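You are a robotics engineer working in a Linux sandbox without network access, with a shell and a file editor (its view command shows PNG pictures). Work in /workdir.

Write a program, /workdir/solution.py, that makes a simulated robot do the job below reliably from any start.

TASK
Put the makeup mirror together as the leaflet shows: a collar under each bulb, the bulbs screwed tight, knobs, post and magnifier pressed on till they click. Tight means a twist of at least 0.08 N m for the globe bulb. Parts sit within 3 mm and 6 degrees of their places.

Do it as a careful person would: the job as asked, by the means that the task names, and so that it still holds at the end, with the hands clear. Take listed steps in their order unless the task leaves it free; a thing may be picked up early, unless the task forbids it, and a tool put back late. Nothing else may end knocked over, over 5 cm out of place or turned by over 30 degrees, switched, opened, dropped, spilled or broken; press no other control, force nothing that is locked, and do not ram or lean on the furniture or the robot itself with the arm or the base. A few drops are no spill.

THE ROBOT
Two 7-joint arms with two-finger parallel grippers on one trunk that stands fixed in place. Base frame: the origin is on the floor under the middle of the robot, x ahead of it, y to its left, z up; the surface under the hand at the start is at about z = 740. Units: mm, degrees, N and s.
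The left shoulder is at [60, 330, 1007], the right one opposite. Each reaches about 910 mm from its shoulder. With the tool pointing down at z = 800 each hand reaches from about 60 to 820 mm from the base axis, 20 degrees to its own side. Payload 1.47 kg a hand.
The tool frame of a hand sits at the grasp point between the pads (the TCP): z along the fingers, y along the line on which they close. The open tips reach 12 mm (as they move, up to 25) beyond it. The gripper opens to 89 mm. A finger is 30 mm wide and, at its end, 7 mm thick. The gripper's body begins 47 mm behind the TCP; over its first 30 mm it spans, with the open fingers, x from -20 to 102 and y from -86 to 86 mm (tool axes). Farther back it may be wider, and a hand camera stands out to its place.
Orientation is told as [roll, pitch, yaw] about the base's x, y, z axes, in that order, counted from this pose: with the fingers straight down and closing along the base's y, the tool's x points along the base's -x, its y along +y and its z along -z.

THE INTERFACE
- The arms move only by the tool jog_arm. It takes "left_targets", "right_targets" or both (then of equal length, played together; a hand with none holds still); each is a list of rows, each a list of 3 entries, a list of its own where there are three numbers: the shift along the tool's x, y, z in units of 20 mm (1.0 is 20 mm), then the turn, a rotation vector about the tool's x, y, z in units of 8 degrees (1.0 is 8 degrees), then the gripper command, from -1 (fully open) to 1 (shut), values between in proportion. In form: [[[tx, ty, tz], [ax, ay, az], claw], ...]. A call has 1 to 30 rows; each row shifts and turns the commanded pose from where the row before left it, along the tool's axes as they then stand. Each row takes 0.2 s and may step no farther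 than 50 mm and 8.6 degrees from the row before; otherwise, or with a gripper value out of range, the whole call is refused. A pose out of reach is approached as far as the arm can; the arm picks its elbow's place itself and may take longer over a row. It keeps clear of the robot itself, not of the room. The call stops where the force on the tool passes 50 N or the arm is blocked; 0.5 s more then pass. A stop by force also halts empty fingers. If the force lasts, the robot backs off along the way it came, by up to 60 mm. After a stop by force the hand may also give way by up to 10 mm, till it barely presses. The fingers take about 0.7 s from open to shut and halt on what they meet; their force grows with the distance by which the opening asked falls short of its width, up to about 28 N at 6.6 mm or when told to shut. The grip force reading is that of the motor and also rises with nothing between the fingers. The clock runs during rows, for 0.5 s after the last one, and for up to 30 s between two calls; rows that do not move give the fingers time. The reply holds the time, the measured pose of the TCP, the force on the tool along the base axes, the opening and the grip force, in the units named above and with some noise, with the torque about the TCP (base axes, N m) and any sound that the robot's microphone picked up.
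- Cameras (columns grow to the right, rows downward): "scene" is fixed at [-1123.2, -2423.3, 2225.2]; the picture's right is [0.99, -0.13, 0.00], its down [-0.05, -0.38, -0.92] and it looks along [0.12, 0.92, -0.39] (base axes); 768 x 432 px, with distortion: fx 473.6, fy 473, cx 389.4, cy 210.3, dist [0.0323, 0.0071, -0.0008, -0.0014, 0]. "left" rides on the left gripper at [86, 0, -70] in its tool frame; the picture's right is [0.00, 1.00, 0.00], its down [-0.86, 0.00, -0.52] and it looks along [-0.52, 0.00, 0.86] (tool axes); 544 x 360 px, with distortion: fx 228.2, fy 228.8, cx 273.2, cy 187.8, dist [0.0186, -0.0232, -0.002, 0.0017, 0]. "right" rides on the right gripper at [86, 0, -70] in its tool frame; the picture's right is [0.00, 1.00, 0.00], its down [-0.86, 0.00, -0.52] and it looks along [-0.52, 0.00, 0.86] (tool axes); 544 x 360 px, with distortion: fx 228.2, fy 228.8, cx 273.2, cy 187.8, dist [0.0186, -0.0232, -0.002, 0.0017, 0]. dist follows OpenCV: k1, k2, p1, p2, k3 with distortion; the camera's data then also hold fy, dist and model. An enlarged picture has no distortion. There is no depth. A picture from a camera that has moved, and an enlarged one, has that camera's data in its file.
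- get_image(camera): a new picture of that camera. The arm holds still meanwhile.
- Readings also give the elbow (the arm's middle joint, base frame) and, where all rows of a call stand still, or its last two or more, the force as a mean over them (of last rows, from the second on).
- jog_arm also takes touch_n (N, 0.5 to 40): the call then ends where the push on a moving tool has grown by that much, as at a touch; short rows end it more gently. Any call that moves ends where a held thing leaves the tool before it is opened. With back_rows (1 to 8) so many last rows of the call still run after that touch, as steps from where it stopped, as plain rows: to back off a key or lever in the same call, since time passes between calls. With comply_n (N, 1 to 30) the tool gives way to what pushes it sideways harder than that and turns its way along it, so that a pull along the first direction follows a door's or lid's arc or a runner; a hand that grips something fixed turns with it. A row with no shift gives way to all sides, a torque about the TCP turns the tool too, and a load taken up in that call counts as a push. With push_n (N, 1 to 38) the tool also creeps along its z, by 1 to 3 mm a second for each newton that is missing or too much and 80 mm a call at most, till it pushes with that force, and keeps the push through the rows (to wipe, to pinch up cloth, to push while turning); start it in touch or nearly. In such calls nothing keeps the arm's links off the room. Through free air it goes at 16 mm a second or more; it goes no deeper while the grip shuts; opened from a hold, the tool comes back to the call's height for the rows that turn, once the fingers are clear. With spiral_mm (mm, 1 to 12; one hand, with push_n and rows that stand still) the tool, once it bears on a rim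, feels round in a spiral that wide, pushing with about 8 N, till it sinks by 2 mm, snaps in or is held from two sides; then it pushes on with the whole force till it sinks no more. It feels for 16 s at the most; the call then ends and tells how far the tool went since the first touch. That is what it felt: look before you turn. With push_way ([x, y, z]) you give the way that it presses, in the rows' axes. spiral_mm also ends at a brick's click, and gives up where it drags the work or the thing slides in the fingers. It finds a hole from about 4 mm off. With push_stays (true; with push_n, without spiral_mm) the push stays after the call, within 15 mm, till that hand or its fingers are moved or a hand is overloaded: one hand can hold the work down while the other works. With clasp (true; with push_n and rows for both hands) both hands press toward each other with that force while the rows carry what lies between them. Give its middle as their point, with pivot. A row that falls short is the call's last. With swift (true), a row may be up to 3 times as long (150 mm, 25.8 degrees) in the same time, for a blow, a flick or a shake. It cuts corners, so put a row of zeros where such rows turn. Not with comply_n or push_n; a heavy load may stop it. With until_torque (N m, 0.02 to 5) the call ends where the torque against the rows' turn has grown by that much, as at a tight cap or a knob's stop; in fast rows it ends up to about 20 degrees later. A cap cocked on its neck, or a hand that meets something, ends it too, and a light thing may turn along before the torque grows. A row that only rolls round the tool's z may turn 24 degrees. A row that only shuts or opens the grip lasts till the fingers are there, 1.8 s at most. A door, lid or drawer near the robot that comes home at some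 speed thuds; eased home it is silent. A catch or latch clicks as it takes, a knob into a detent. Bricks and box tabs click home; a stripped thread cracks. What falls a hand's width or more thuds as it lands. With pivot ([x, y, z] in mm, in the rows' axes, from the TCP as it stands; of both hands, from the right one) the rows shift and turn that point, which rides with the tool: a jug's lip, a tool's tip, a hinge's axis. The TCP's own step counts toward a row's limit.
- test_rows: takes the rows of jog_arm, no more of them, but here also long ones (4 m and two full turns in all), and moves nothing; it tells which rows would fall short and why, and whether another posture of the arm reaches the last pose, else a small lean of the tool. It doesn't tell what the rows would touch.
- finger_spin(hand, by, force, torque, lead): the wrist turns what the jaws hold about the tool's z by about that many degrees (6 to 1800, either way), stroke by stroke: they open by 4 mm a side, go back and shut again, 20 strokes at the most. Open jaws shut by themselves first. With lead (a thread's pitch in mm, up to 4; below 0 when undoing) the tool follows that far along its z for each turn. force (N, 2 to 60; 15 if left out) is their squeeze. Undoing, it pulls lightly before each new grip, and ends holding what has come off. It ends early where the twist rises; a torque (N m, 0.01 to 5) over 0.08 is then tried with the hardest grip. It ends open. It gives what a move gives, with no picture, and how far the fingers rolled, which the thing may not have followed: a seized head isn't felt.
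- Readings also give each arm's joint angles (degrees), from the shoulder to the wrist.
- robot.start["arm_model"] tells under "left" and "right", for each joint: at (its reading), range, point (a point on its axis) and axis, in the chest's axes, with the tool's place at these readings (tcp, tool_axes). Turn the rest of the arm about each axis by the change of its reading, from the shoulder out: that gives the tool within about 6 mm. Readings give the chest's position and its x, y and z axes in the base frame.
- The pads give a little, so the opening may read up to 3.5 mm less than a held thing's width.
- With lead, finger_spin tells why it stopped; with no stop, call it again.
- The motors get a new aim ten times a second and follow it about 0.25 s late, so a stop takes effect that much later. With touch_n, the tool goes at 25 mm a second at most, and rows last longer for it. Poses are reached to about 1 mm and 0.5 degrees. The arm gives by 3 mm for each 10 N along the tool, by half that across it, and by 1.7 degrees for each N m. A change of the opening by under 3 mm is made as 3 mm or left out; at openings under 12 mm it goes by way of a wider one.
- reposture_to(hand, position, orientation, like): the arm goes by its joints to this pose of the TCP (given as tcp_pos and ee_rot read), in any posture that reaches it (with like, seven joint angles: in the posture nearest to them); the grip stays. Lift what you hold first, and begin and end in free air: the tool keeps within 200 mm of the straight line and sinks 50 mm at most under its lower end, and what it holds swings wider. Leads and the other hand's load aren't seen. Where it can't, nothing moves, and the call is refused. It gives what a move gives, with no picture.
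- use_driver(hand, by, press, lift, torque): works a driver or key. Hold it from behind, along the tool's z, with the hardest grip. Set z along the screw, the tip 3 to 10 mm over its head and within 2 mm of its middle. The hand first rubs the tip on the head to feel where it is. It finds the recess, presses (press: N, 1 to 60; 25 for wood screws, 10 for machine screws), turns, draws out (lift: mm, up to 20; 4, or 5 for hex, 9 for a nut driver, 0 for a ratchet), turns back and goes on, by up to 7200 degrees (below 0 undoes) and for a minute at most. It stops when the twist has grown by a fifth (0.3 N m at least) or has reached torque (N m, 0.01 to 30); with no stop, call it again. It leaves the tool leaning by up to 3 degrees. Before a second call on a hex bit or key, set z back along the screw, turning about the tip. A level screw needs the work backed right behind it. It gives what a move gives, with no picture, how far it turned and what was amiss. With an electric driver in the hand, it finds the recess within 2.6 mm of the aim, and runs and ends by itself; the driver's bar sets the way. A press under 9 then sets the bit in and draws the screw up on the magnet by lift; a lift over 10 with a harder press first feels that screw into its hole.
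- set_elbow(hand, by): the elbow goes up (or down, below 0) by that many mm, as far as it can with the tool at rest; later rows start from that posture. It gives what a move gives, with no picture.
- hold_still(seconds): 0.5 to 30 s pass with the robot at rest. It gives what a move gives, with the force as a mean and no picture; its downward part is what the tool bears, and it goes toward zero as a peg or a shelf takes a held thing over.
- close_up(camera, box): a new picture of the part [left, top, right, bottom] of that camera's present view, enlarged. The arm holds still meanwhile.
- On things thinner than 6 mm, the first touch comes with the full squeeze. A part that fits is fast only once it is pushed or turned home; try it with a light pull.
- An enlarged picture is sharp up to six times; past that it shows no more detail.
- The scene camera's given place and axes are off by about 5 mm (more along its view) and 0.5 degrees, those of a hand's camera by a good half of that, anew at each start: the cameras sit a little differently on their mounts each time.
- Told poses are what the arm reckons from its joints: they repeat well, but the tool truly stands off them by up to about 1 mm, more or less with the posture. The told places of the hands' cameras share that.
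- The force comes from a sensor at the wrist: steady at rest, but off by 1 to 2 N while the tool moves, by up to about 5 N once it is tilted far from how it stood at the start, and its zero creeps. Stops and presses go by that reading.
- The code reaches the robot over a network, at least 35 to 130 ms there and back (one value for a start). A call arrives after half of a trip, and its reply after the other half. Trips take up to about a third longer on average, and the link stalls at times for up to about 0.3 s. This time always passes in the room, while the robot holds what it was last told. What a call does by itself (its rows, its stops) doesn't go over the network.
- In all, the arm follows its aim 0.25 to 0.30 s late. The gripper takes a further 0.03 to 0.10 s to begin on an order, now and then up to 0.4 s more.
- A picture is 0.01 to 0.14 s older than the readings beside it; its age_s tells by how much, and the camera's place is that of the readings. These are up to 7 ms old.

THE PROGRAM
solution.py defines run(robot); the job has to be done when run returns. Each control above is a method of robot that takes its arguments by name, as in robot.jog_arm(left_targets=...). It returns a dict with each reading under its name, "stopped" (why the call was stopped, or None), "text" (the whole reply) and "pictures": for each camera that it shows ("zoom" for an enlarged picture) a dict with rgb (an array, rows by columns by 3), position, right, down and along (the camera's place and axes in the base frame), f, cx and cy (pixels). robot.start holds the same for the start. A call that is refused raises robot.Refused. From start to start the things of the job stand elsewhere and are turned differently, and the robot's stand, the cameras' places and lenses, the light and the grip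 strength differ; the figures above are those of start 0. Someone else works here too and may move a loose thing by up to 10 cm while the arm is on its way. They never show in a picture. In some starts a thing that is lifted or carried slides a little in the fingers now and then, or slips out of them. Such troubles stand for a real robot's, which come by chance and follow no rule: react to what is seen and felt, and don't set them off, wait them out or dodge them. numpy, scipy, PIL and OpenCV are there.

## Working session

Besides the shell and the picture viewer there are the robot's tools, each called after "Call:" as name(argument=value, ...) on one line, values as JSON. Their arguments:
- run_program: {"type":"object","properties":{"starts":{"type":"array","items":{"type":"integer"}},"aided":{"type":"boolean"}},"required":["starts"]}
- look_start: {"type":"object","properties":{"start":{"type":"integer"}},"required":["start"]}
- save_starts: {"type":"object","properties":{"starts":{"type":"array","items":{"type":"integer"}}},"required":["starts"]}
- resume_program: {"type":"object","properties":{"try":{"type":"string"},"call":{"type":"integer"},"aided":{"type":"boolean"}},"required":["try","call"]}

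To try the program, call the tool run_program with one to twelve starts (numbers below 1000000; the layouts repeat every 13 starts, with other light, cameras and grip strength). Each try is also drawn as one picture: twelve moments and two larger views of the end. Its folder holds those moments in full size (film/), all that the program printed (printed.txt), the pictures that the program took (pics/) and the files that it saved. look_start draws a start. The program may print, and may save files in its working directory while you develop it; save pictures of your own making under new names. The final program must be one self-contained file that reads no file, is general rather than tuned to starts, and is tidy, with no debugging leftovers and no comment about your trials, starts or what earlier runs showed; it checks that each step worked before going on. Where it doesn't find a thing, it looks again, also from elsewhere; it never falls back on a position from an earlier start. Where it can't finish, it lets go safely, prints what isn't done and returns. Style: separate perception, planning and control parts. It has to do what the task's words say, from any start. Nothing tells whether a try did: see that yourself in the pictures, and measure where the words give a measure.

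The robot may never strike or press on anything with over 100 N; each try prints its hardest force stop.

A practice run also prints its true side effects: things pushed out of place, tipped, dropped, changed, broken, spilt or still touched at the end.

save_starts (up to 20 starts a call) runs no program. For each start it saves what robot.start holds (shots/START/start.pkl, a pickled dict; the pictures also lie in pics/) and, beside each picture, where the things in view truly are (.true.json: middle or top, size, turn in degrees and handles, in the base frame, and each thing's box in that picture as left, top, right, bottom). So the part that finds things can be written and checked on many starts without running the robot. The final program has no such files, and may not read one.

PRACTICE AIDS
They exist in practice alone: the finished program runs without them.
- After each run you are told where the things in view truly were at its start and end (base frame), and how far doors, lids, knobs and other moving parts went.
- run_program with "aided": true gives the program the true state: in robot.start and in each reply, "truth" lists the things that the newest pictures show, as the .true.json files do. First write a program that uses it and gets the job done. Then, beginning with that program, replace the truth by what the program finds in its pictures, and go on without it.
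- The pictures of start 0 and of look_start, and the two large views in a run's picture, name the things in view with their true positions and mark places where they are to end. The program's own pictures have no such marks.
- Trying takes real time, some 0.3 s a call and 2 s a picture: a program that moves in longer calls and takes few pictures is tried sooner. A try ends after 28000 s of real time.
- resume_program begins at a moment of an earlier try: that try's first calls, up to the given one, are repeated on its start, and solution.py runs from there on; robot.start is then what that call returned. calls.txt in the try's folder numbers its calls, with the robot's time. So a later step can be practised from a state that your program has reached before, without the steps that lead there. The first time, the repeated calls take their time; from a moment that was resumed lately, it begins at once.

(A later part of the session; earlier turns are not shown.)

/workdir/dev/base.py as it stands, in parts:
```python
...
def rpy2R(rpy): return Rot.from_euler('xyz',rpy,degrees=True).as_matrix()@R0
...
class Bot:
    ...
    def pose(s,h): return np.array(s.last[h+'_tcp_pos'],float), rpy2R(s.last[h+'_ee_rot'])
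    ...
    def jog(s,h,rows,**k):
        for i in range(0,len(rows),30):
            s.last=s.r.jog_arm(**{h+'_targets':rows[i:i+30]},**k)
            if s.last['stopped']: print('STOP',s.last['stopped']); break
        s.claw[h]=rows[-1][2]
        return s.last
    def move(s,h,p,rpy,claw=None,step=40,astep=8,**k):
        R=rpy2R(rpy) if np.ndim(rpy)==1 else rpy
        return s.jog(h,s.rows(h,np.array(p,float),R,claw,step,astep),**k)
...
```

Call:
run_program(starts=[0], aided=true)

```text
start 0: the program ran to its end; ended at 2 s after 3 calls; force stops 0; side effects: none; picture: runs/003_start0/film.png
truly, at the start (base frame, mm): makeup mirror middle [681.0, -81.0, 769.0], turned -98.0 degrees; bulb collar middle [635.0, -285.0, 755.0], turned -98.0 degrees; bulb collar middle [609.0, -453.0, 755.0], turned 5.0 degrees; bulb collar middle [702.0, -295.0, 755.0], turned -98.0 degrees; bulb collar middle [678.0, -418.0, 755.0], turned -138.0 degrees; bulb collar middle [769.0, -304.0, 755.0], turned -98.0 degrees; bulb collar middle [773.0, -389.0, 755.0], turned 114.0 degrees; globe bulb middle [651.0, 310.0, 769.0], turned 122.0 degrees; globe bulb middle [726.0, 160.0, 784.0], turned -98.0 degrees; globe bulb middle [800.0, 149.0, 784.0], turned -98.0 degrees; globe bulb middle [511.0, 225.0, 757.0], turned 180.0 degrees; globe bulb middle [596.0, 314.0, 769.0], turned -47.0 degrees; globe bulb middle [868.0, 221.0, 769.0], turned 144.0 degrees; control knob middle [506.0, -400.0, 757.0], turned -89.0 degrees; control knob middle [742.0, -479.0, 757.0], turned -31.0 degrees; magnifier post middle [563.0, -277.0, 770.0], turned -98.0 degrees
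truly, at the end (base frame, mm): makeup mirror middle [681.0, -81.0, 769.0], turned -98.0 degrees; bulb collar middle [635.0, -285.0, 755.0], turned -98.0 degrees; bulb collar middle [609.0, -453.0, 755.0], turned 5.0 degrees; bulb collar middle [702.0, -295.0, 755.0], turned -98.0 degrees; bulb collar middle [678.0, -418.0, 755.0], turned -138.0 degrees; bulb collar middle [769.0, -304.0, 755.0], turned -98.0 degrees; bulb collar middle [773.0, -389.0, 755.0], turned 114.0 degrees; globe bulb middle [651.0, 310.0, 769.0], turned 122.0 degrees; globe bulb middle [726.0, 160.0, 784.0], turned -98.0 degrees; globe bulb middle [800.0, 149.0, 784.0], turned -98.0 degrees; globe bulb middle [511.0, 225.0, 757.0], turned 180.0 degrees; globe bulb middle [596.0, 314.0, 769.0], turned -47.0 degrees; globe bulb middle [868.0, 221.0, 769.0], turned 144.0 degrees; control knob middle [506.0, -400.0, 757.0], turned -89.0 degrees; control knob middle [742.0, -479.0, 757.0], turned -31.0 degrees; magnifier post middle [563.0, -277.0, 770.0], turned -98.0 degrees
'right': array([-5.e-04,  1.e+00,  2.e-04]), 'down': array([ 3.235e-01, -1.000e-04,  9.462e-01]), 'along': array([ 9.462e-01,  5.000e-04, -3.235e-01]), 'f': 455.6, 'cx': 269.3, 'cy': 134.4, 'age_s': 0.044, 'rgb': (358, 544, 3)}
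[{'name': 'makeup mirror', 'centre': [681.0, -81.0, 769.0], 'size': [304.0, 260.0, 40.0], 'yaw': -98.0, 'tilt': 0, 'foot_top_z': [749.0, 789.0]}, {'name': 'bulb collar', 'centre': [635.0, -285.0, 755.0], 'size': [36.0, 36.0, 13.0], 'yaw': -98.0, 'tilt': 0, 'foot_top_z': [749.0, 762.0]}, {'name': 'bulb collar', 'centre': [609.0, -453.0, 755.0], 'size': [36.0, 36.0, 13.0], 'yaw': 5.0, 'tilt': 0, 'foot_top_z': [749.0, 762.0]}, {'name': 'bulb collar', 'centre': [702.0, -295.0, 755.0], 'size': [36.0, 36.0, 13.0], 'yaw': -98.0, 'tilt': 0, 'foot_top_z': [749.0, 762.0]}, {'name': 'bulb collar', 'centre': [678.0, -418.0, 755.0], 'size': [36.0, 36.0, 13.0], 'yaw': -138.0, 'tilt': 0, 'foot_top_z': [749.0, 762.0]}, {'name': 'bulb collar', 'centre': [769.0, -304.0, 755.0], 'size': [36.0, 36.0, 13.0], 'yaw': -98.0, 'tilt': 0, 'foot_top_z': [749.0, 762.0]}, {'name': 'bulb collar', 'centre': [773.0, -389.0, 755.0], 'size': [36.0, 36.0, 13.0], 'yaw': 114.0, 'tilt': 0, 'foot_top_z': [749.0, 762.0]}, {'name': 'globe bulb', 'centre': [651.0, 310.0, 769.0], 'size': [40.0, 40.0, 61.0], 'yaw': 122.0, 'tilt': 90, 'foot_top_z': [749.0, 789.0]}, {'name': 'globe bulb', 'centre': [726.0, 160.0, 784.0], 'size': [40.0, 40.0, 61.0], 'yaw': -98.0, 'tilt': 0, 'foot_top_z': [753.0, 814.0]}, {'name': 'globe bulb', 'centre': [800.0, 149.0, 784.0], 'size': [40.0, 40.0, 61.0], 'yaw': -98.0, 'tilt': 0, 'foot_top_z': [753.0, 814.0]}, {'name': 'globe bulb', 'centre': [511.0, 225.0, 757.0], 'size': [40.0, 40.0, 61.0], 'yaw': 180.0, 'tilt': 70, 'foot_top_z': [720.0, 794.0]}, {'name': 'globe bulb', 'centre': [596.0, 314.0, 769.0], 'size': [40.0, 40.0, 61.0], 'yaw': -47.0, 'tilt': 90, 'foot_top_z': [749.0, 789.0]}, {'name': 'globe bulb', 'centre': [868.0, 221.0, 769.0], 'size': [40.0, 40.0, 61.0], 'yaw': 144.0, 'tilt':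 90, 'foot_top_z': [749.0, 789.0]}, {'name': 'control knob', 'centre': [506.0, -400.0, 757.0], 'size': [24.0, 24.0, 16.0], 'yaw': -89.0, 'tilt': 0, 'foot_top_z': [749.0, 765.0]}, {'name': 'control knob', 'centre': [742.0, -479.0, 757.0], 'size': [24.0, 24.0, 16.0], 'yaw': -31.0, 'tilt': 0, 'foot_top_z': [749.0, 765.0]}, {'name': 'magnifier post', 'centre': [563.0, -277.0, 770.0], 'size': [18.0, 18.0, 34.0], 'yaw': -98.0, 'tilt': 0, 'foot_top_z': [753.0, 787.0]}]
```

```bash
cd /workdir; ls -R runs/003_start0; cut -c1-400 runs/003_start0/printed.txt; cat runs/003_start0/calls.txt | cut -c1-300; python3 -c "
import cv2,glob
for f in sorted(glob.glob('runs/003_start0/pics/*zoom*.png')):
    im=cv2.imread(f); cv2.imwrite('/tmp/z.png',cv2.resize(im[::-1,::-1],None,fx=2,fy=2,interpolation=cv2.INTER_CUBIC))
"
```

```text
runs/003_start0:
calls.txt
film
film.png
pics
printed.txt
solution.py

runs/003_start0/film:
00_0s.png
01_0s.png
02_0s.png
03_0s.png
04_0s.png
05_0s.png
06_2s.png
07_2s.png
08_2s.png
09_2s.png
10_2s.png
11_2s.png

runs/003_start0/pics:
000_left.json
000_left.png
000_right.json
000_right.png
000_scene.json
000_scene.png
002_right.json
002_right.png
003_zoom.json
003_zoom.png
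/workdir/runs/003_start0 True ['.link', 'solution.py', 'printed.txt', 'pics']
[{'name': 'makeup mirror', 'centre': [681.0, -81.0, 769.0], 'size': [304.0, 260.0, 40.0], 'yaw': -98.0, 'tilt': 0, 'foot_top_z': [749.0, 789.0]}, {'name': 'bulb collar', 'centre': [635.0, -285.0, 755.0], 'size': [36.0, 36.0, 13.0], 'yaw': -98.0, 'tilt': 0, 'foot_top_z': [749.0, 762.0]}, {'name': 'bulb collar', 'centre': [609.0, -453.0, 755.0], 'size': [36.0, 36.0, 13.0], 'yaw': 5.0, 'tilt': 0, 'fo
time: 2.0
left_tcp_pos: [439.4, 146.2, 1022.6]
left_ee_rot: [0.0, 0.0, 0.0]
left_contact_force: [0.2, 0.5, 0.0]
left_ft_torque: [-0.09, 0.02, 0.01]
left_gripper_width: 88.9
left_gripper_force: 0.0
left_joint angles: [48.0, -11.7, -20.3, 119.4, -4.2, 71.6, -150.5]
left_elbow: [65.8, 350.9, 1304.0]
right_tcp_pos: [600.5, -129.1, 959.7]
right_ee_rot: [0.0, -39.9, 0.0]
right_contact_force: [-0.8, 0.7, -0.2]
right_ft_torque: [-0.08, -0.09, -0.07]
right_gripper_width: 88.9
right_gripper_force: 0.0
right_joint angles: [59.5, 4.8, -39.8, 128.1, -44.6, 14.4, -119.0]
right_elbow: [122.0, -290.9, 1295.9]
right joints allow a turn about the tool's z of: [360.0, -50.0]
chest position: [-0.1, 0.0, 1007.1]
chest axes: [[1.0, 0.0001, 0.0], [-0.0001, 1.0, 0.0], [0.0, 0.0, 1.0]]
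dict_keys(['stopped', 'text', 'time', 'left_tcp_pos', 'left_ee_rot', 'left_contact_force', 'left_ft_torque', 'left_gripper_width', 'left_gripper_force', 'left_joint angles', 'left_elbow', 'right_tcp_pos', 'right_ee_rot', 'right_contact_force', 'right_ft_torque', 'right_gripper_width', 'right_gripper_force', 'right_joint angles', 'right_elbow', "right joints allow a turn about the tool's z of", 'ch
taken
dict_keys(['stopped', 'text', 'taken', 'truth', 'pictures'])
2.00 times; it has an f, cx and cy of its own
{'position': array([ 489.9, -129.9,  957.2]), 'right': array([-5.e-04,  1.e+00,  2.e-04]), 'down': array([ 3.235e-01, -1.000e-04,  9.462e-01]), 'along': array([ 9.462e-01,  5.000e-04, -3.235e-01]), 'f': 455.6, 'cx': 269.3, 'cy': 134.4, 'age_s': 0.044, 'rgb': (358, 544, 3)}
[{'name': 'makeup mirror', 'centre': [681.0, -81.0, 769.0], 'size': [304.0, 260.0, 40.0], 'yaw': -98.0, 'tilt': 0, 'foot_top_z': [749.0, 789.0]}, {'name': 'bulb collar', 'centre': [635.0, -285.0, 755.0], 'size': [36.0, 36.0, 13.0], 'yaw': -98.0, 'tilt': 0, 'foot_top_z': [749.0, 762.0]}, {'name': 'bulb collar', 'centre': [609.0, -453.0, 755.0], 'size': [36.0, 36.0, 13.0], 'yaw': 5.0, 'tilt': 0, 'fo
1 2.0 s jog_arm
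2 2.0 s get_image
3 2.1 s close_up
```

View /tmp/z.png

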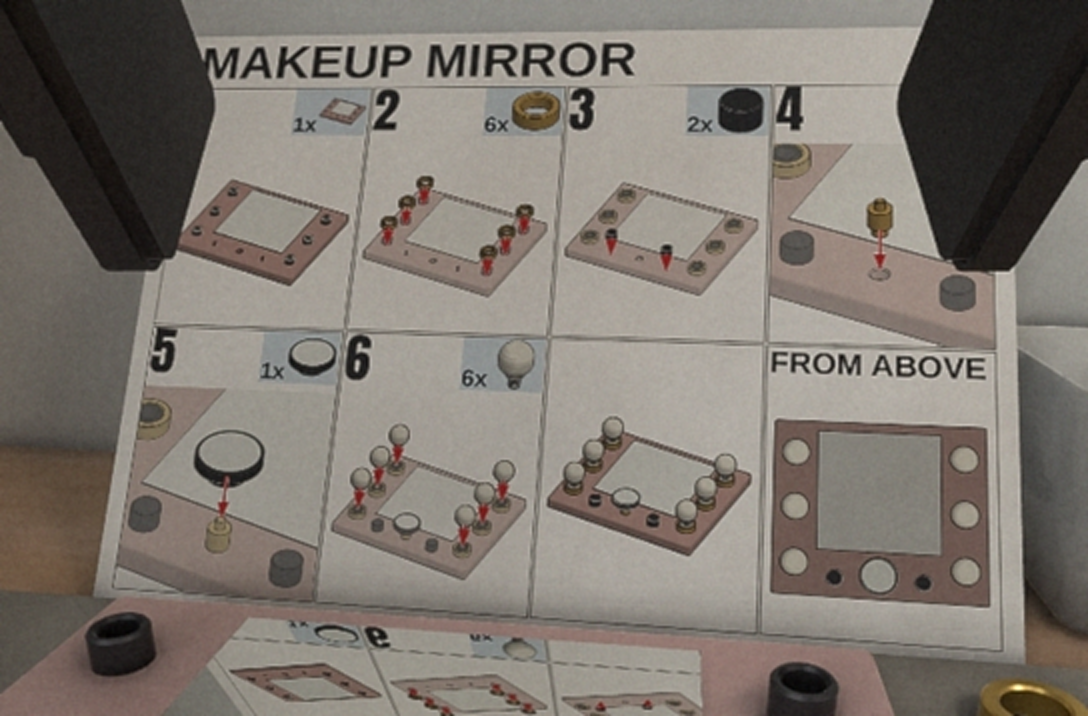

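```bash
cd /workdir; cat >> dev/base.py <<'E'
def proj(pic,P):
    P=np.atleast_2d(np.array(P,float))-pic['position']
    x=P@pic['right'];y=P@pic['down'];z=P@pic['along']
    x=x/z;y=y/z
    if 'dist' in pic:
        k1,k2,p1,p2,k3=pic['dist'];r2=x*x+y*y;k=1+k1*r2+k2*r2*r2+k3*r2**3
        x,y=x*k+2*p1*x*y+p2*(r2+2*x*x),y*k+p1*(r2+2*y*y)+2*p2*x*y
    return np.c_[pic['cx']+pic['f']*x,pic['cy']+pic.get('fy',pic['f'])*y]
def zoom_at(b,h,P,half_mm):
    p,R=b.pose(h)
    s=b.r.start['pictures'][h]
    pic=dict(s); pic['position']=p+R@[86,0,-70]; pic['right']=R@[0,1,0]; pic['down']=R@[-.856,0,-.517]; pic['along']=R@[-.517,0,.856]
    u,v=proj(pic,P)[0]; d=(np.array(P)-pic['position'])@pic['along']; hh=half_mm/d*pic['f']
    box=[max(0,u-hh*1.5),max(0,v-hh),min(544,u+hh*1.5),min(360,v+hh)]
    return b.r.close_up(camera=h,box=[int(x) for x in box])
E
cat > /tmp/a.py <<'E'
def look(b,h,P,dist,pitch,yaw,half):
    R=rpy2R([0,pitch,yaw])
    d=np.array([-.517,0,.856])*.97+np.array([-.856,0,-.517])*-.2
    d/=np.linalg.norm(d)
    cam=np.array(P)-R@d*dist
    tcp=cam-R@[86,0,-70]
    p,_=b.pose(h)
    print('look',P,tcp)
    b.move(h,[p[0],p[1],max(p[2],900)],b.pose(h)[1])
    b.move(h,[tcp[0],tcp[1],max(tcp[2],900)],R)
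    r=b.move(h,tcp,R)
    print(r[h+'_tcp_pos'],r[h+'_ee_rot'])
    zoom_at(b,h,P,half)
def run(robot):
    b=Bot(robot)
    h='right'
    look(b,h,[635,-285,755],150,0,0,25)
    look(b,h,[563,-277,765],150,0,0,30)
    look(b,h,[563,-277,765],170,-30,0,30)
    look(b,h,[506,-400,757],150,0,0,25)
    look(b,h,[506,-400,757],170,-30,0,25)
    look(b,h,[490,-330,757],150,0,0,40)
    look(b,h,[490,-330,757],190,-40,0,40)
    look(b,h,[575,-66,775],160,0,0,60)
    look(b,h,[575,-66,775],160,-30,0,30)
    look(b,h,[580,-130,775],160,-30,0,25)
    look(b,h,[612,-200,780],150,0,0,25)
    look(b,h,[612,-200,780],150,20,0,25)
    b.move(h,[450,-300,1000],[0,0,0])
    h='left'
    look(b,h,[511,225,757],150,0,0,40)
    look(b,h,[511,225,757],190,-35,0,40)
    look(b,h,[596,314,769],170,0,0,40)
    look(b,h,[726,160,784],190,-20,0,50)
    look(b,h,[690,200,764],190,0,0,80)
E
cat dev/base.py /tmp/a.py > solution.py
cat > dev/mont.py <<'E'
import cv2,glob,sys,numpy as np
fs=sorted(glob.glob(sys.argv[1])); cols=int(sys.argv[2]) if len(sys.argv)>2 else 3
a=int(sys.argv[3]) if len(sys.argv)>3 else 0; e=int(sys.argv[4]) if len(sys.argv)>4 else 12
out=sys.argv[5] if len(sys.argv)>5 else '/tmp/z.png'
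ims=[]
for f in fs[a:e]:
    im=cv2.imread(f)[::-1,::-1]; c=np.zeros((360,544,3),np.uint8); s=min(544/im.shape[1],360/im.shape[0]); im=cv2.resize(im,None,fx=s,fy=s); c[:im.shape[0],:im.shape[1]]=im[:360,:544]
    cv2.putText(c,f.split('/')[-1],(5,350),0,.5,(0,0,255),1); ims.append(c)
while len(ims)%cols: ims.append(ims[0]*0)
cv2.imwrite(out,np.vstack([np.hstack(ims[i:i+cols]) for i in range(0,len(ims),cols)]))
print(len(fs))
E
```

```text
(no output)
```

Call:
run_program(starts=[0])

```text
start 0: the program ran to its end; ended at 68 s after 69 calls; force stops 0; side effects: none; picture: runs/004_start0/film.png
truly, at the start (base frame, mm): makeup mirror middle [681.0, -81.0, 769.0], turned -98.0 degrees; bulb collar middle [635.0, -285.0, 755.0], turned -98.0 degrees; bulb collar middle [609.0, -453.0, 755.0], turned 5.0 degrees; bulb collar middle [702.0, -295.0, 755.0], turned -98.0 degrees; bulb collar middle [678.0, -418.0, 755.0], turned -138.0 degrees; bulb collar middle [769.0, -304.0, 755.0], turned -98.0 degrees; bulb collar middle [773.0, -389.0, 755.0], turned 114.0 degrees; globe bulb middle [651.0, 310.0, 769.0], turned 122.0 degrees; globe bulb middle [726.0, 160.0, 784.0], turned -98.0 degrees; globe bulb middle [800.0, 149.0, 784.0], turned -98.0 degrees; globe bulb middle [511.0, 225.0, 757.0], turned 180.0 degrees; globe bulb middle [596.0, 314.0, 769.0], turned -47.0 degrees; globe bulb middle [868.0, 221.0, 769.0], turned 144.0 degrees; control knob middle [506.0, -400.0, 757.0], turned -89.0 degrees; control knob middle [742.0, -479.0, 757.0], turned -31.0 degrees; magnifier post middle [563.0, -277.0, 770.0], turned -98.0 degrees
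truly, at the end (base frame, mm): makeup mirror middle [681.0, -81.0, 769.0], turned -98.0 degrees; bulb collar middle [635.0, -285.0, 755.0], turned -98.0 degrees; bulb collar middle [609.0, -453.0, 755.0], turned 5.0 degrees; bulb collar middle [702.0, -295.0, 755.0], turned -98.0 degrees; bulb collar middle [678.0, -418.0, 755.0], turned -138.0 degrees; bulb collar middle [769.0, -304.0, 755.0], turned -98.0 degrees; bulb collar middle [773.0, -389.0, 755.0], turned 114.0 degrees; globe bulb middle [651.0, 310.0, 769.0], turned 122.0 degrees; globe bulb middle [726.0, 160.0, 784.0], turned -98.0 degrees; globe bulb middle [800.0, 149.0, 784.0], turned -98.0 degrees; globe bulb middle [511.0, 225.0, 757.0], turned 180.0 degrees; globe bulb middle [596.0, 314.0, 769.0], turned -47.0 degrees; globe bulb middle [868.0, 221.0, 769.0], turned 144.0 degrees; control knob middle [506.0, -400.0, 757.0], turned -89.0 degrees; control knob middle [742.0, -479.0, 757.0], turned -31.0 degrees; magnifier post middle [563.0, -277.0, 770.0], turned -98.0 degrees
look [635, -285, 755] [ 670.97709741 -285.          826.41325686]
[670.6, -285.6, 825.7] [0.0, -0.1, -0.1]
look [563, -277, 765] [ 598.97709741 -277.          836.41325686]
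[599.2, -277.6, 836.4] [0.0, 0.2, 0.0]
look [563, -277, 765] [ 543.24675417 -277.          857.82837952]
[544.4, -277.6, 858.0] [-0.1, -30.1, 0.2]
look [506, -400, 757] [ 541.97709741 -400.          828.41325686]
[541.0, -399.7, 828.5] [-0.3, 0.2, 0.1]
look [506, -400, 757] [ 486.24675417 -400.          849.82837952]
[486.6, -401.7, 849.9] [0.2, -30.0, -0.4]
look [490, -330, 757] [ 525.97709741 -330.          828.41325686]
[525.7, -329.7, 827.8] [-0.2, 0.0, -0.1]
look [490, -330, 757] [ 437.19824396 -330.          855.14462439]
[438.2, -330.9, 855.5] [-0.2, -40.0, 0.2]
look [575, -66, 775] [607.64223723 -66.         855.84080732]
[608.1, -67.0, 856.5] [0.2, 0.1, -0.2]
look [575, -66, 775] [562.84860302 -66.         861.33131142]
[563.0, -66.3, 861.4] [0.2, -29.9, -0.2]
look [580, -130, 775] [ 567.84860302 -130.          861.33131142]
[567.9, -130.7, 860.8] [-0.3, -30.1, 0.0]
look [612, -200, 780] [ 647.97709741 -200.          851.41325686]
[647.7, -200.1, 851.8] [0.3, -0.1, -0.3]
look [612, -200, 780] [ 670.2321853  -200.          834.80161849]
[669.7, -200.4, 834.1] [-0.2, 20.2, 0.0]
look [511, 225, 757] [546.97709741 225.         828.41325686]
[546.6, 224.5, 828.1] [0.0, 0.1, 0.0]
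look [511, 225, 757] [466.95303822 225.         859.37313073]
[466.8, 224.9, 859.8] [0.3, -35.2, 0.0]
look [596, 314, 769] [625.30737706 314.         859.26835778]
[625.0, 314.2, 860.3] [-0.1, 0.0, 0.1]
look [726, 160, 784] [709.95001799 160.         894.28504348]
[709.8, 158.5, 894.5] [0.2, -20.1, -0.3]
look [690, 200, 764] [712.63765672 200.         873.12345869]
[712.9, 199.6, 875.0] [0.0, -0.1, -0.1]
```

```bash
cd /workdir; python3 dev/mont.py 'runs/004_start0/pics/*zoom.png' 3 0 9 /tmp/z.png; python3 dev/mont.py 'runs/004_start0/pics/*zoom.png' 3 9 18 /tmp/z2.png
```

```text
17
17
```

View /tmp/z.png

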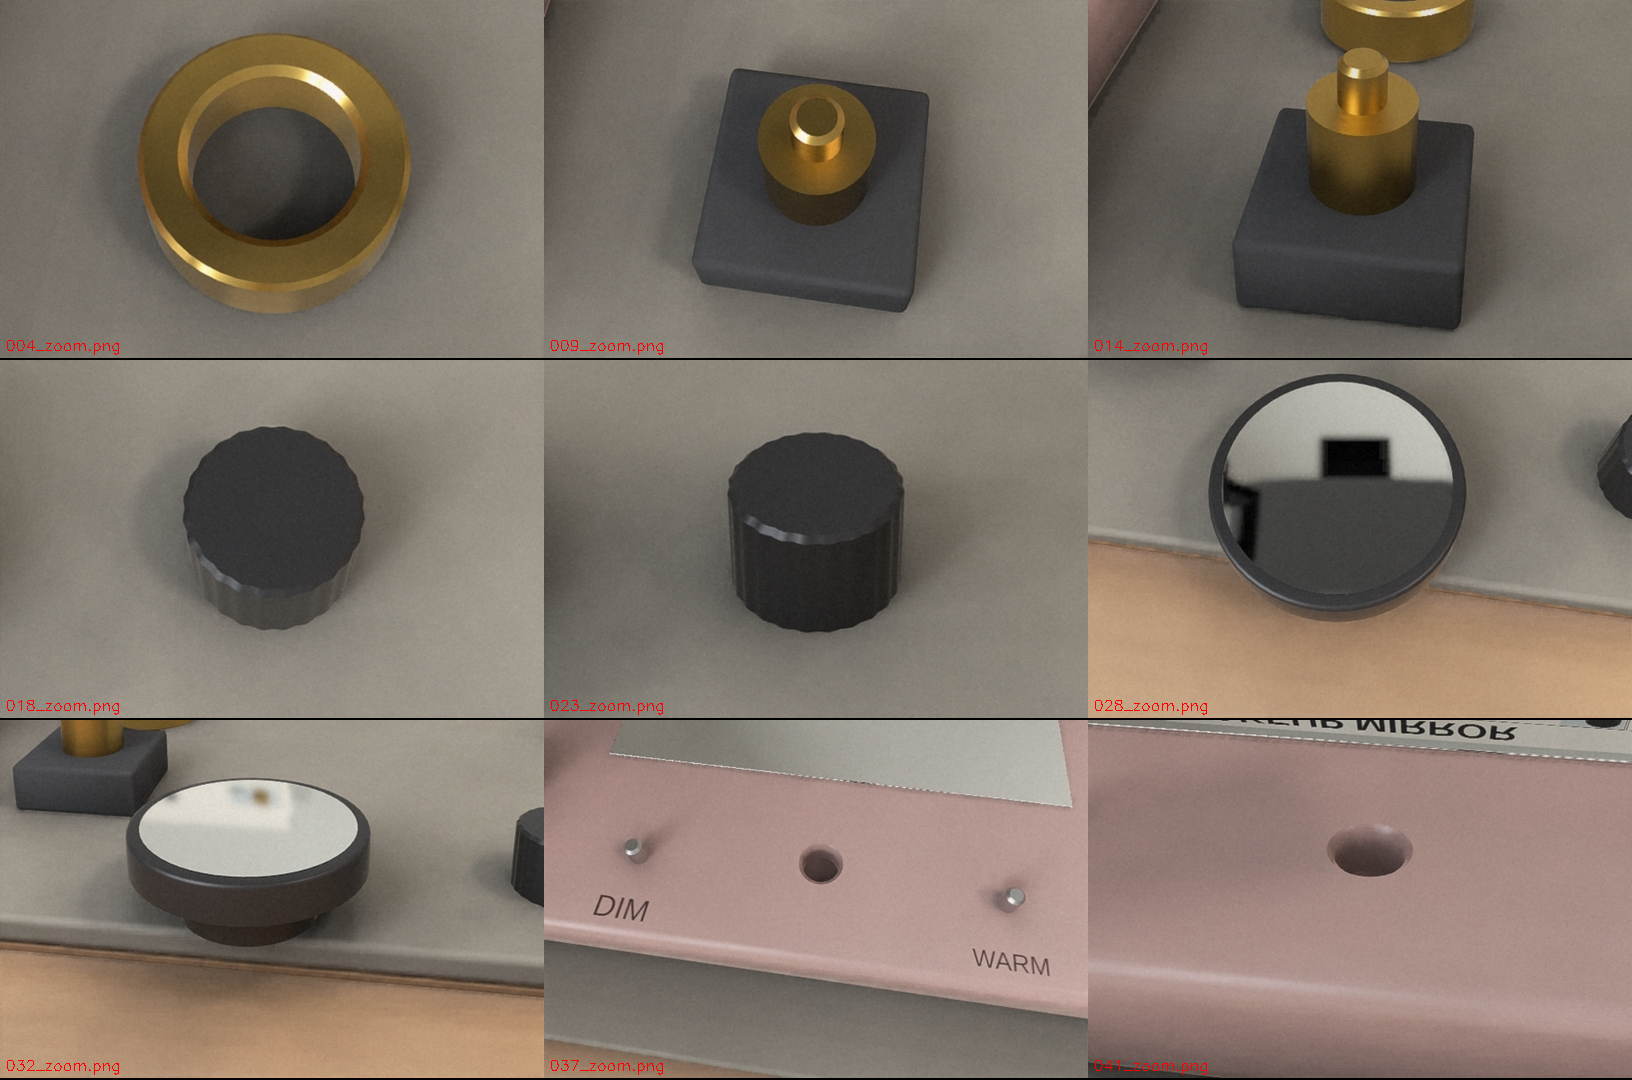

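View /tmp/z2.png

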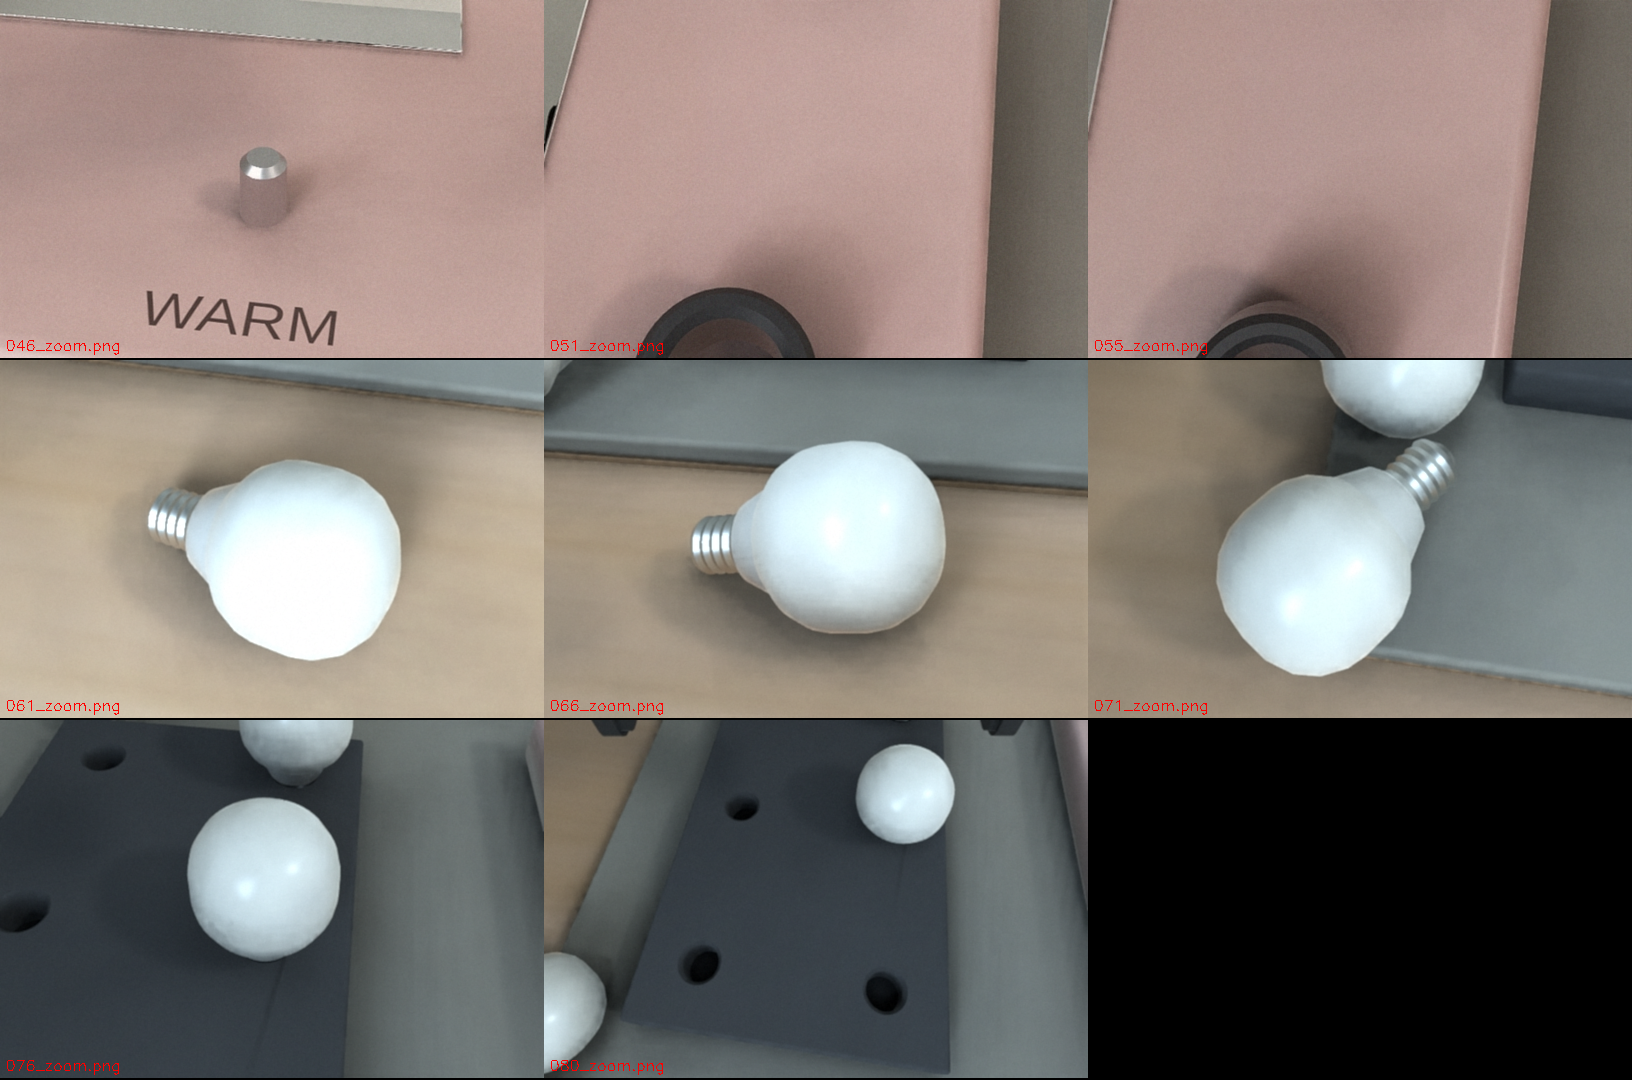

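```bash
cd /workdir; cat > /tmp/k.py <<'E'
import pickle, numpy as np
from scipy.spatial.transform import Rotation as Rot
np.set_printoptions(precision=3,suppress=True,linewidth=150)
for s in [0,1,5,12]:
  d=pickle.load(open(f'shots/{s}/start.pkl','rb'))
  print(s,d['chest position'],d['chest axes'])
  for h in ['left','right']:
    m=d['arm_model'][h]
    P=np.array(m['point']);A=np.array(m['axis']);A/=np.linalg.norm(A,axis=1)[:,None];q=np.radians(m['at'])
    # bring to zero pose
    T=np.eye(4);Ps=[];As=[]
    for i in range(7):
        Ps.append(T[:3,:3]@P[i]+T[:3,3]);As.append(T[:3,:3]@A[i])
        R=Rot.from_rotvec(-A[i]*q[i]).as_matrix();M=np.eye(4);M[:3,:3]=R;M[:3,3]=P[i]-R@P[i];T=T@M
    print(h,m['at'],d[h+'_tcp_pos'],m['tcp'])
    if s==0:
        print(np.array(Ps));print(np.array(As))
    print(T[:3,:3]@m['tcp']+T[:3,3]);
    if s==0: print(T[:3,:3]@np.array(m['tool_axes']).T)
for s in range(13):
  d=pickle.load(open(f'shots/{s}/start.pkl','rb'))
  print(s,d['left_tcp_pos'],d['right_tcp_pos'],d['left_joint angles'],d['right_joint angles'],[ (d['pictures'][h]['f'],d['pictures'][h]['rgb'].shape) for h in ['left','right']], d['pictures']['scene']['position'])
E
python3 /tmp/k.py
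```

```text
0 [-0.1, 0.0, 1007.1] [[1.0, -0.0003, 0.0], [0.0003, 1.0, 0.0], [0.0, 0.0, 1.0]]
left [48.05, -11.69, -20.28, 119.41, -4.23, 71.63, -150.52] [439.3, 145.9, 1022.5] [439.1, 146.0, 15.4]
[[ 60.    330.      0.   ]
 [ 60.    330.      0.   ]
 [ 59.951 330.023 292.987]
 [112.481 330.036 293.004]
 [ 34.953 330.021 635.441]
 [ 34.953 330.021 635.441]
 [-41.059 329.922 732.529]]
[[ 0.  0. -1.]
 [-0.  1.  0.]
 [ 0.  0. -1.]
 [-0.  1. -0.]
 [-0. -0. -1.]
 [-0.  1. -0.]
 [-0. -0. -1.]]
[-41.006 329.916 882.329]
[[-1.  0.  0.]
 [-0. -1.  0.]
 [ 0.  0.  1.]]
right [65.46, -25.67, -38.64, 127.55, -16.36, 73.66, -145.57] [415.9, -203.1, 1017.3] [416.0, -202.9, 10.2]
[[  60.    -330.       0.   ]
 [  60.    -330.       0.   ]
 [  59.98  -330.043  293.03 ]
 [ 112.394 -330.031  292.986]
 [  34.802 -330.02   635.47 ]
 [  34.802 -330.02   635.47 ]
 [ -41.278 -330.04   732.494]]
[[ 0.  0.  1.]
 [ 0.  1.  0.]
 [-0.  0.  1.]
 [ 0.  1. -0.]
 [-0. -0.  1.]
 [-0.  1. -0.]
 [-0.  0.  1.]]
[ -41.321 -330.074  882.294]
[[-1.  0. -0.]
 [-0. -1.  0.]
 [-0.  0.  1.]]
1 [0.0, -0.0, 1007.1] [[1.0, -0.0004, 0.0], [0.0004, 1.0, 0.0], [0.0, 0.0, 1.0]]
left [50.91, -14.85, -23.74, 118.9, -6.15, 74.79, -150.51] [434.0, 162.6, 1040.5] [434.0, 162.7, 33.5]
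[-41.155 330.014 882.368]
right [65.81, -22.42, -37.31, 122.05, -13.76, 76.48, -146.05] [423.2, -187.1, 1040.3] [423.4, -187.0, 33.2]
[ -40.895 -330.082  882.366]
5 [0.2, -0.2, 1006.8] [[1.0, 0.0002, 0.0], [-0.0002, 1.0, 0.0], [0.0, 0.0, 1.0]]
left [50.35, -26.53, -15.25, 119.51, -6.76, 86.22, -142.88] [359.0, 157.0, 1099.2] [358.9, 156.9, 92.3]
[-40.991 329.967 882.415]
right [-41.16, -15.35, -5.57, 119.34, -1.53, 75.94, 133.88] [330.5, -625.4, 1048.4] [330.5, -625.4, 41.6]
[ -40.986 -330.026  882.388]
12 [-0.1, -0.2, 1006.7] [[1.0, -0.0005, 0.0], [0.0005, 1.0, 0.0], [0.0, 0.0, 1.0]]
left [-1.31, 20.16, 34.25, 82.4, -11.32, 80.91, -146.95] [567.7, 83.5, 1041.2] [567.7, 83.8, 34.1]
[-41.045 329.991 882.267]
right [-68.12, -27.75, 42.71, 113.26, 18.43, 87.99, 150.47] [433.0, -408.1, 1098.7] [433.1, -408.0, 91.9]
[ -40.865 -329.934  882.357]
0 [439.3, 145.9, 1022.5] [415.9, -203.1, 1017.3] [48.0, -11.7, -20.3, 119.4, -4.2, 71.6, -150.5] [65.5, -25.7, -38.6, 127.5, -16.4, 73.7, -145.6] [(228.2, (360, 544, 3)), (228.2, (360, 544, 3))] [-1123.2 -2423.3  2225.2]
1 [434.0, 162.6, 1040.5] [423.2, -187.1, 1040.3] [50.9, -14.8, -23.7, 118.9, -6.2, 74.8, -150.5] [65.8, -22.4, -37.3, 122.1, -13.8, 76.5, -146.1] [(228.2, (360, 544, 3)), (228.2, (360, 544, 3))] [-1066.6 -3033.9  2048.2]
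2 [431.6, 167.4, 1000.2] [423.9, -185.7, 1025.6] [50.8, -14.9, -24.7, 125.5, -6.7, 68.1, -150.6] [66.0, -22.1, -38.0, 124.1, -13.8, 74.0, -146.1] [(228.2, (360, 544, 3)), (228.2, (360, 544, 3))] [ -901.1 -3134.6  1934. ]
3 [452.1, 100.5, 1026.4] [445.9, -242.0, 1015.9] [30.1, -4.7, 0.2, 112.4, 0.0, 72.3, -149.8] [89.5, -39.5, -59.5, 123.0, -33.8, 81.4, -137.8] [(228.2, (360, 544, 3)), (228.2, (360, 544, 3))] [ -933.6 -3179.8  1763.6]
4 [434.7, 158.7, 1016.5] [455.3, -244.0, 1014.3] [49.9, -13.7, -22.9, 122.0, -5.6, 70.8, -150.6] [90.5, -38.3, -61.5, 121.7, -33.5, 80.7, -138.8] [(228.2, (360, 544, 3)), (228.2, (360, 544, 3))] [-1077.3 -2953.6  1954.6]
5 [359.0, 157.0, 1099.2] [330.5, -625.4, 1048.4] [50.4, -26.5, -15.2, 119.5, -6.8, 86.2, -142.9] [-41.2, -15.4, -5.6, 119.3, -1.5, 75.9, 133.9] [(228.2, (360, 544, 3)), (228.2, (360, 544, 3))] [-1305.5 -2556.9  1794.6]
6 [433.1, 162.6, 1003.4] [429.6, -173.0, 1076.7] [50.3, -14.2, -23.8, 124.4, -6.1, 68.7, -150.7] [65.4, -19.0, -35.4, 114.2, -11.1, 81.6, -146.8] [(228.2, (360, 544, 3)), (228.2, (360, 544, 3))] [-1529.9 -2840.   2029.8]
7 [410.9, 213.2, 1096.1] [443.6, -131.8, 1042.5] [71.4, -29.3, -39.6, 115.7, -18.2, 87.8, -143.7] [55.4, -10.3, -25.8, 114.4, -4.6, 74.9, -148.7] [(228.2, (360, 544, 3)), (228.2, (360, 544, 3))] [-1635.5 -2699.1  2153. ]
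8 [372.3, 120.4, 1091.8] [429.5, -302.6, 1049.2] [43.5, -19.8, -7.9, 116.2, -2.6, 83.5, -143.6] [80.3, -45.6, -53.2, 121.8, -34.9, 89.7, -142.6] [(228.2, (360, 544, 3)), (228.2, (360, 544, 3))] [-1502.4 -2504.9  1885.8]
9 [459.3, 55.8, 1020.1] [467.9, -345.4, 1028.9] [25.1, 1.2, 9.4, 106.8, -0.2, 72.0, -145.5] [82.0, -43.6, -62.4, 118.4, -37.9, 86.3, -149.3] [(228.2, (360, 544, 3)), (228.2, (360, 544, 3))] [-1613.3 -2876.9  1871.1]
10 [398.4, 235.8, 1082.6] [441.9, -136.8, 1050.8] [69.5, -34.6, -38.9, 120.8, -20.9, 87.6, -143.2] [64.9, -12.4, -34.3, 113.8, -7.0, 76.5, -147.1] [(228.2, (360, 544, 3)), (228.2, (360, 544, 3))] [ -561.5 -2710.7  1818.5]
11 [430.3, 170.2, 1023.4] [447.8, -118.6, 1055.8] [31.3, -14.5, -7.1, 122.6, -1.9, 71.9, -155.0] [41.9, -7.6, -12.3, 110.5, -1.8, 76.9, -150.1] [(228.2, (360, 544, 3)), (228.2, (360, 544, 3))] [-1088.9 -3067.4  1708.5]
12 [567.7, 83.5, 1041.2] [433.0, -408.1, 1098.7] [-1.3, 20.2, 34.2, 82.4, -11.3, 80.9, -147.0] [-68.1, -27.7, 42.7, 113.3, 18.4, 88.0, 150.5] [(228.2, (360, 544, 3)), (228.2, (360, 544, 3))] [ -960.5 -2705.6  1819.1]
```

View /workdir/runs/004_start0/film.png

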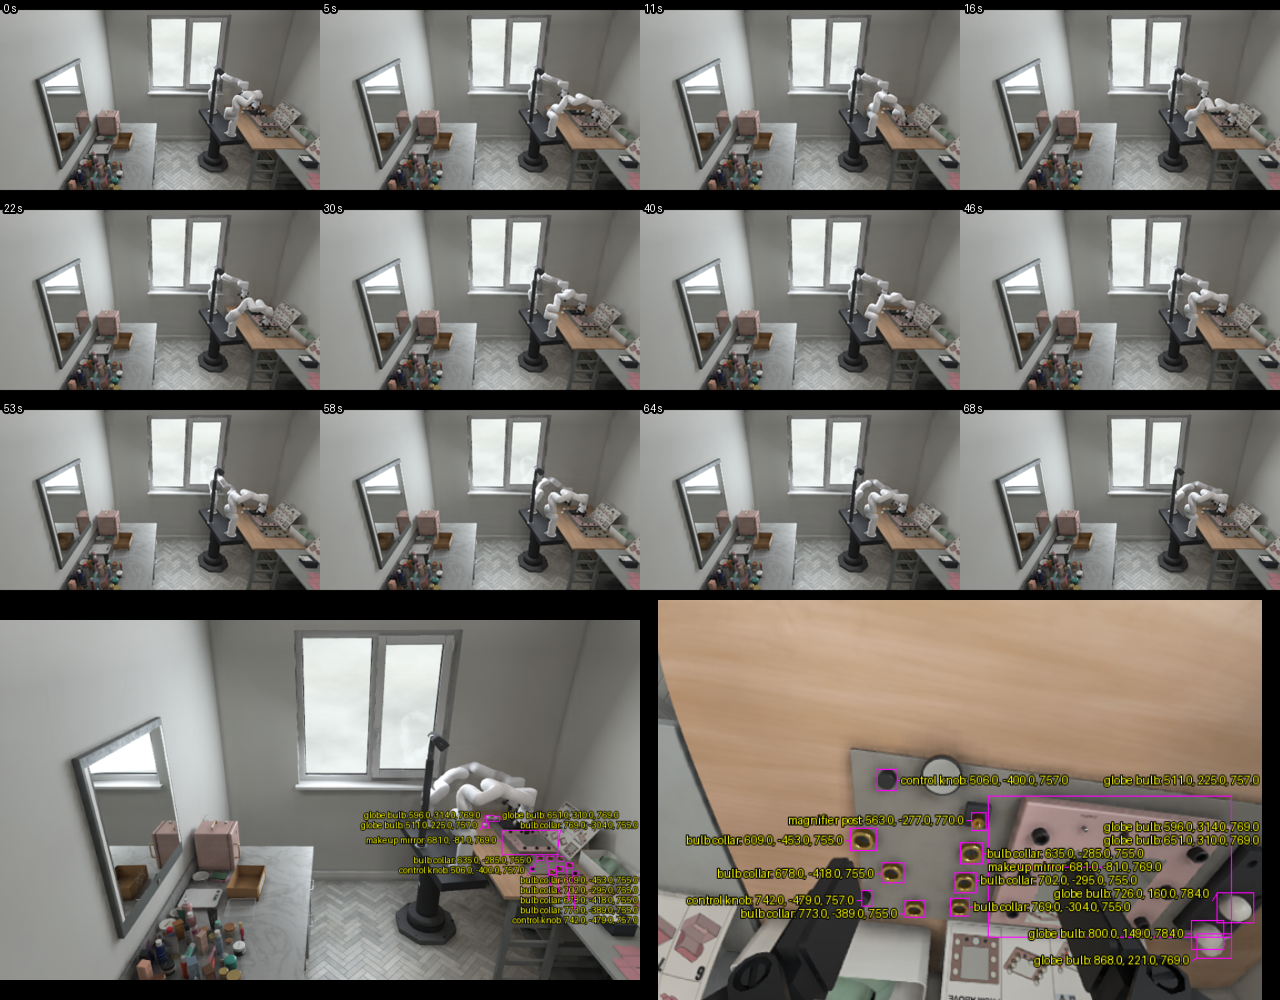

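```bash
cd /workdir; cat > /tmp/a.py <<'E'
def savepic(tag,r,cam,b,h):
    p=r['pictures'][cam]
    pickle.dump(dict(pic=p,pose=b.pose(h),hand=h),open(f'{tag}.pkl','wb'))
def run(robot):
    b=Bot(robot)
    h='right'
    b.move('left',[400,350,1020],[0,0,0])
    k=0
    for p,rpy in [([720,-81,930],[0,25,0]),([640,-81,930],[0,0,0]),([680,-81,900],[0,10,60]),([680,-81,900],[0,10,120]),([640,-160,900],[0,0,30]),([600,-100,900],[0,-15,-20])]:
        r=b.move(h,p,rpy); r=b.move(h,p,rpy); print(r[h+'_tcp_pos'],r[h+'_ee_rot'],r[h+'_joint angles'],r['stopped'])
        savepic(f'v{k}',b.pic(h),h,b,h)
        for j,box in enumerate([[72,0,272,133],[272,0,472,133],[72,110,272,243],[272,110,472,243]]):
            savepic(f'z{k}_{j}',b.pic(h,box),'zoom',b,h)
        k+=1
    b.move(h,[400,-300,900],[0,0,0])
    for c in [-1,-.5,-.2,0,.2,.4,.6,.8,1]:
        b.move(h,[400,-300,790],[0,0,0],claw=c)
        r=b.jog(h,[[[0,0,0],[0,0,0],c]]*3)
        savepic(f'f{c}',b.pic(h),h,b,h)
        r=b.move(h,[400,-300,745],[0,0,0],step=2,touch_n=3)
        print(c,r[h+'_tcp_pos'],r[h+'_ee_rot'],r[h+'_contact_force'],r[h+'_gripper_width'],r[h+'_gripper_force'],r['stopped'])
        if c==1: print(r['text'])
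        b.move(h,[400,-300,790],[0,0,0],claw=c)
E
cat dev/base.py /tmp/a.py > solution.py
```

```text
(no output)
```

Call:
run_program(starts=[0])

```text
start 0: the program ran to its end; ended at 89 s after 89 calls; force stops 0; side effects: none; picture: runs/005_start0/film.png
truly, at the start (base frame, mm): makeup mirror middle [681.0, -81.0, 769.0], turned -98.0 degrees; bulb collar middle [635.0, -285.0, 755.0], turned -98.0 degrees; bulb collar middle [609.0, -453.0, 755.0], turned 5.0 degrees; bulb collar middle [702.0, -295.0, 755.0], turned -98.0 degrees; bulb collar middle [678.0, -418.0, 755.0], turned -138.0 degrees; bulb collar middle [769.0, -304.0, 755.0], turned -98.0 degrees; bulb collar middle [773.0, -389.0, 755.0], turned 114.0 degrees; globe bulb middle [651.0, 310.0, 769.0], turned 122.0 degrees; globe bulb middle [726.0, 160.0, 784.0], turned -98.0 degrees; globe bulb middle [800.0, 149.0, 784.0], turned -98.0 degrees; globe bulb middle [511.0, 225.0, 757.0], turned 180.0 degrees; globe bulb middle [596.0, 314.0, 769.0], turned -47.0 degrees; globe bulb middle [868.0, 221.0, 769.0], turned 144.0 degrees; control knob middle [506.0, -400.0, 757.0], turned -89.0 degrees; control knob middle [742.0, -479.0, 757.0], turned -31.0 degrees; magnifier post middle [563.0, -277.0, 770.0], turned -98.0 degrees
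truly, at the end (base frame, mm): makeup mirror middle [681.0, -81.0, 769.0], turned -98.0 degrees; bulb collar middle [635.0, -285.0, 755.0], turned -98.0 degrees; bulb collar middle [609.0, -453.0, 755.0], turned 5.0 degrees; bulb collar middle [702.0, -295.0, 755.0], turned -98.0 degrees; bulb collar middle [678.0, -418.0, 755.0], turned -138.0 degrees; bulb collar middle [769.0, -304.0, 755.0], turned -98.0 degrees; bulb collar middle [773.0, -389.0, 755.0], turned 114.0 degrees; globe bulb middle [651.0, 310.0, 769.0], turned 122.0 degrees; globe bulb middle [726.0, 160.0, 784.0], turned -98.0 degrees; globe bulb middle [800.0, 149.0, 784.0], turned -98.0 degrees; globe bulb middle [511.0, 225.0, 757.0], turned 180.0 degrees; globe bulb middle [596.0, 314.0, 769.0], turned -47.0 degrees; globe bulb middle [868.0, 221.0, 769.0], turned 144.0 degrees; control knob middle [506.0, -400.0, 757.0], turned -89.0 degrees; control knob middle [742.0, -479.0, 757.0], turned -31.0 degrees; magnifier post middle [563.0, -277.0, 770.0], turned -98.0 degrees
4 (right hand): the force on the tool changed by as much as was asked; the commanded pose now lies on the row's line, as far along as the tool got
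0.4 [400.9, -300.1, 765.1] [0.3, 0.0, 0.0] [-0.2, 0.1, 0.5] 26.9 0.0 stopped in row 14 (right hand): the force on the tool changed by as much as was asked; the commanded pose now lies on the row's line, as far along as the tool got
STOP stopped in row 14 (right hand): the force on the tool changed by as much as was asked; the commanded pose now lies on the row's line, as far along as the tool got
0.6 [400.5, -300.4, 765.2] [0.3, 0.0, 0.0] [-0.1, 0.2, 0.4] 17.9 0.0 stopped in row 14 (right hand): the force on the tool changed by as much as was asked; the commanded pose now lies on the row's line, as far along as the tool got
STOP stopped in row 14 (right hand): the force on the tool changed by as much as was asked; the commanded pose now lies on the row's line, as far along as the tool got
0.8 [401.0, -300.3, 765.3] [0.3, 0.0, 0.1] [0.0, 0.2, 0.2] 8.2 0.1 stopped in row 14 (right hand): the force on the tool changed by as much as was asked; the commanded pose now lies on the row's line, as far along as the tool got
STOP stopped in row 16 (right hand): the force on the tool changed by as much as was asked; the commanded pose now lies on the row's line, as far along as the tool got
1 [401.0, -300.6, 764.4] [0.3, -0.1, 0.1] [-0.3, 0.4, 0.8] 0.0 22.6 stopped in row 16 (right hand): the force on the tool changed by as much as was asked; the commanded pose now lies on the row's line, as far along as the tool got
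time: 87.8
left_tcp_pos: [399.8, 349.7, 1020.6]
left_ee_rot: [0.0, 0.0, 0.0]
left_contact_force: [0.0, 0.4, 0.1]
left_ft_torque: [-0.06, 0.0, 0.01]
left_gripper_width: 88.9
left_gripper_force: 0.1
left_joint angles: [35.6, -32.3, -31.2, 133.1, -16.5, 75.9, -167.4]
left_elbow: [-21.1, 420.9, 1278.9]
right_tcp_pos: [401.0, -300.6, 764.4]
right_ee_rot: [0.3, -0.1, 0.1]
right_contact_force: [-0.3, 0.4, 0.8]
right_ft_torque: [-0.05, 0.0, 0.0]
right_gripper_width: 0.0
right_gripper_force: 22.6
right_joint angles: [-88.5, 91.6, 91.0, 147.7, -90.0, 91.6, -120.9]
right_elbow: [120.0, -620.9, 999.9]
right joints allow a turn about the tool's z of: [290.0, -50.0]
chest position: [-0.1, 0.0, 1007.1]
chest axes: [[1.0, 0.0, 0.0], [0.0, 1.0, 0.0], [0.0, 0.0, 1.0]]
stopped in row 16 (right hand): the force on the tool changed by as much as was asked; the commanded pose now lies on the row's line, as far along as the tool got
```

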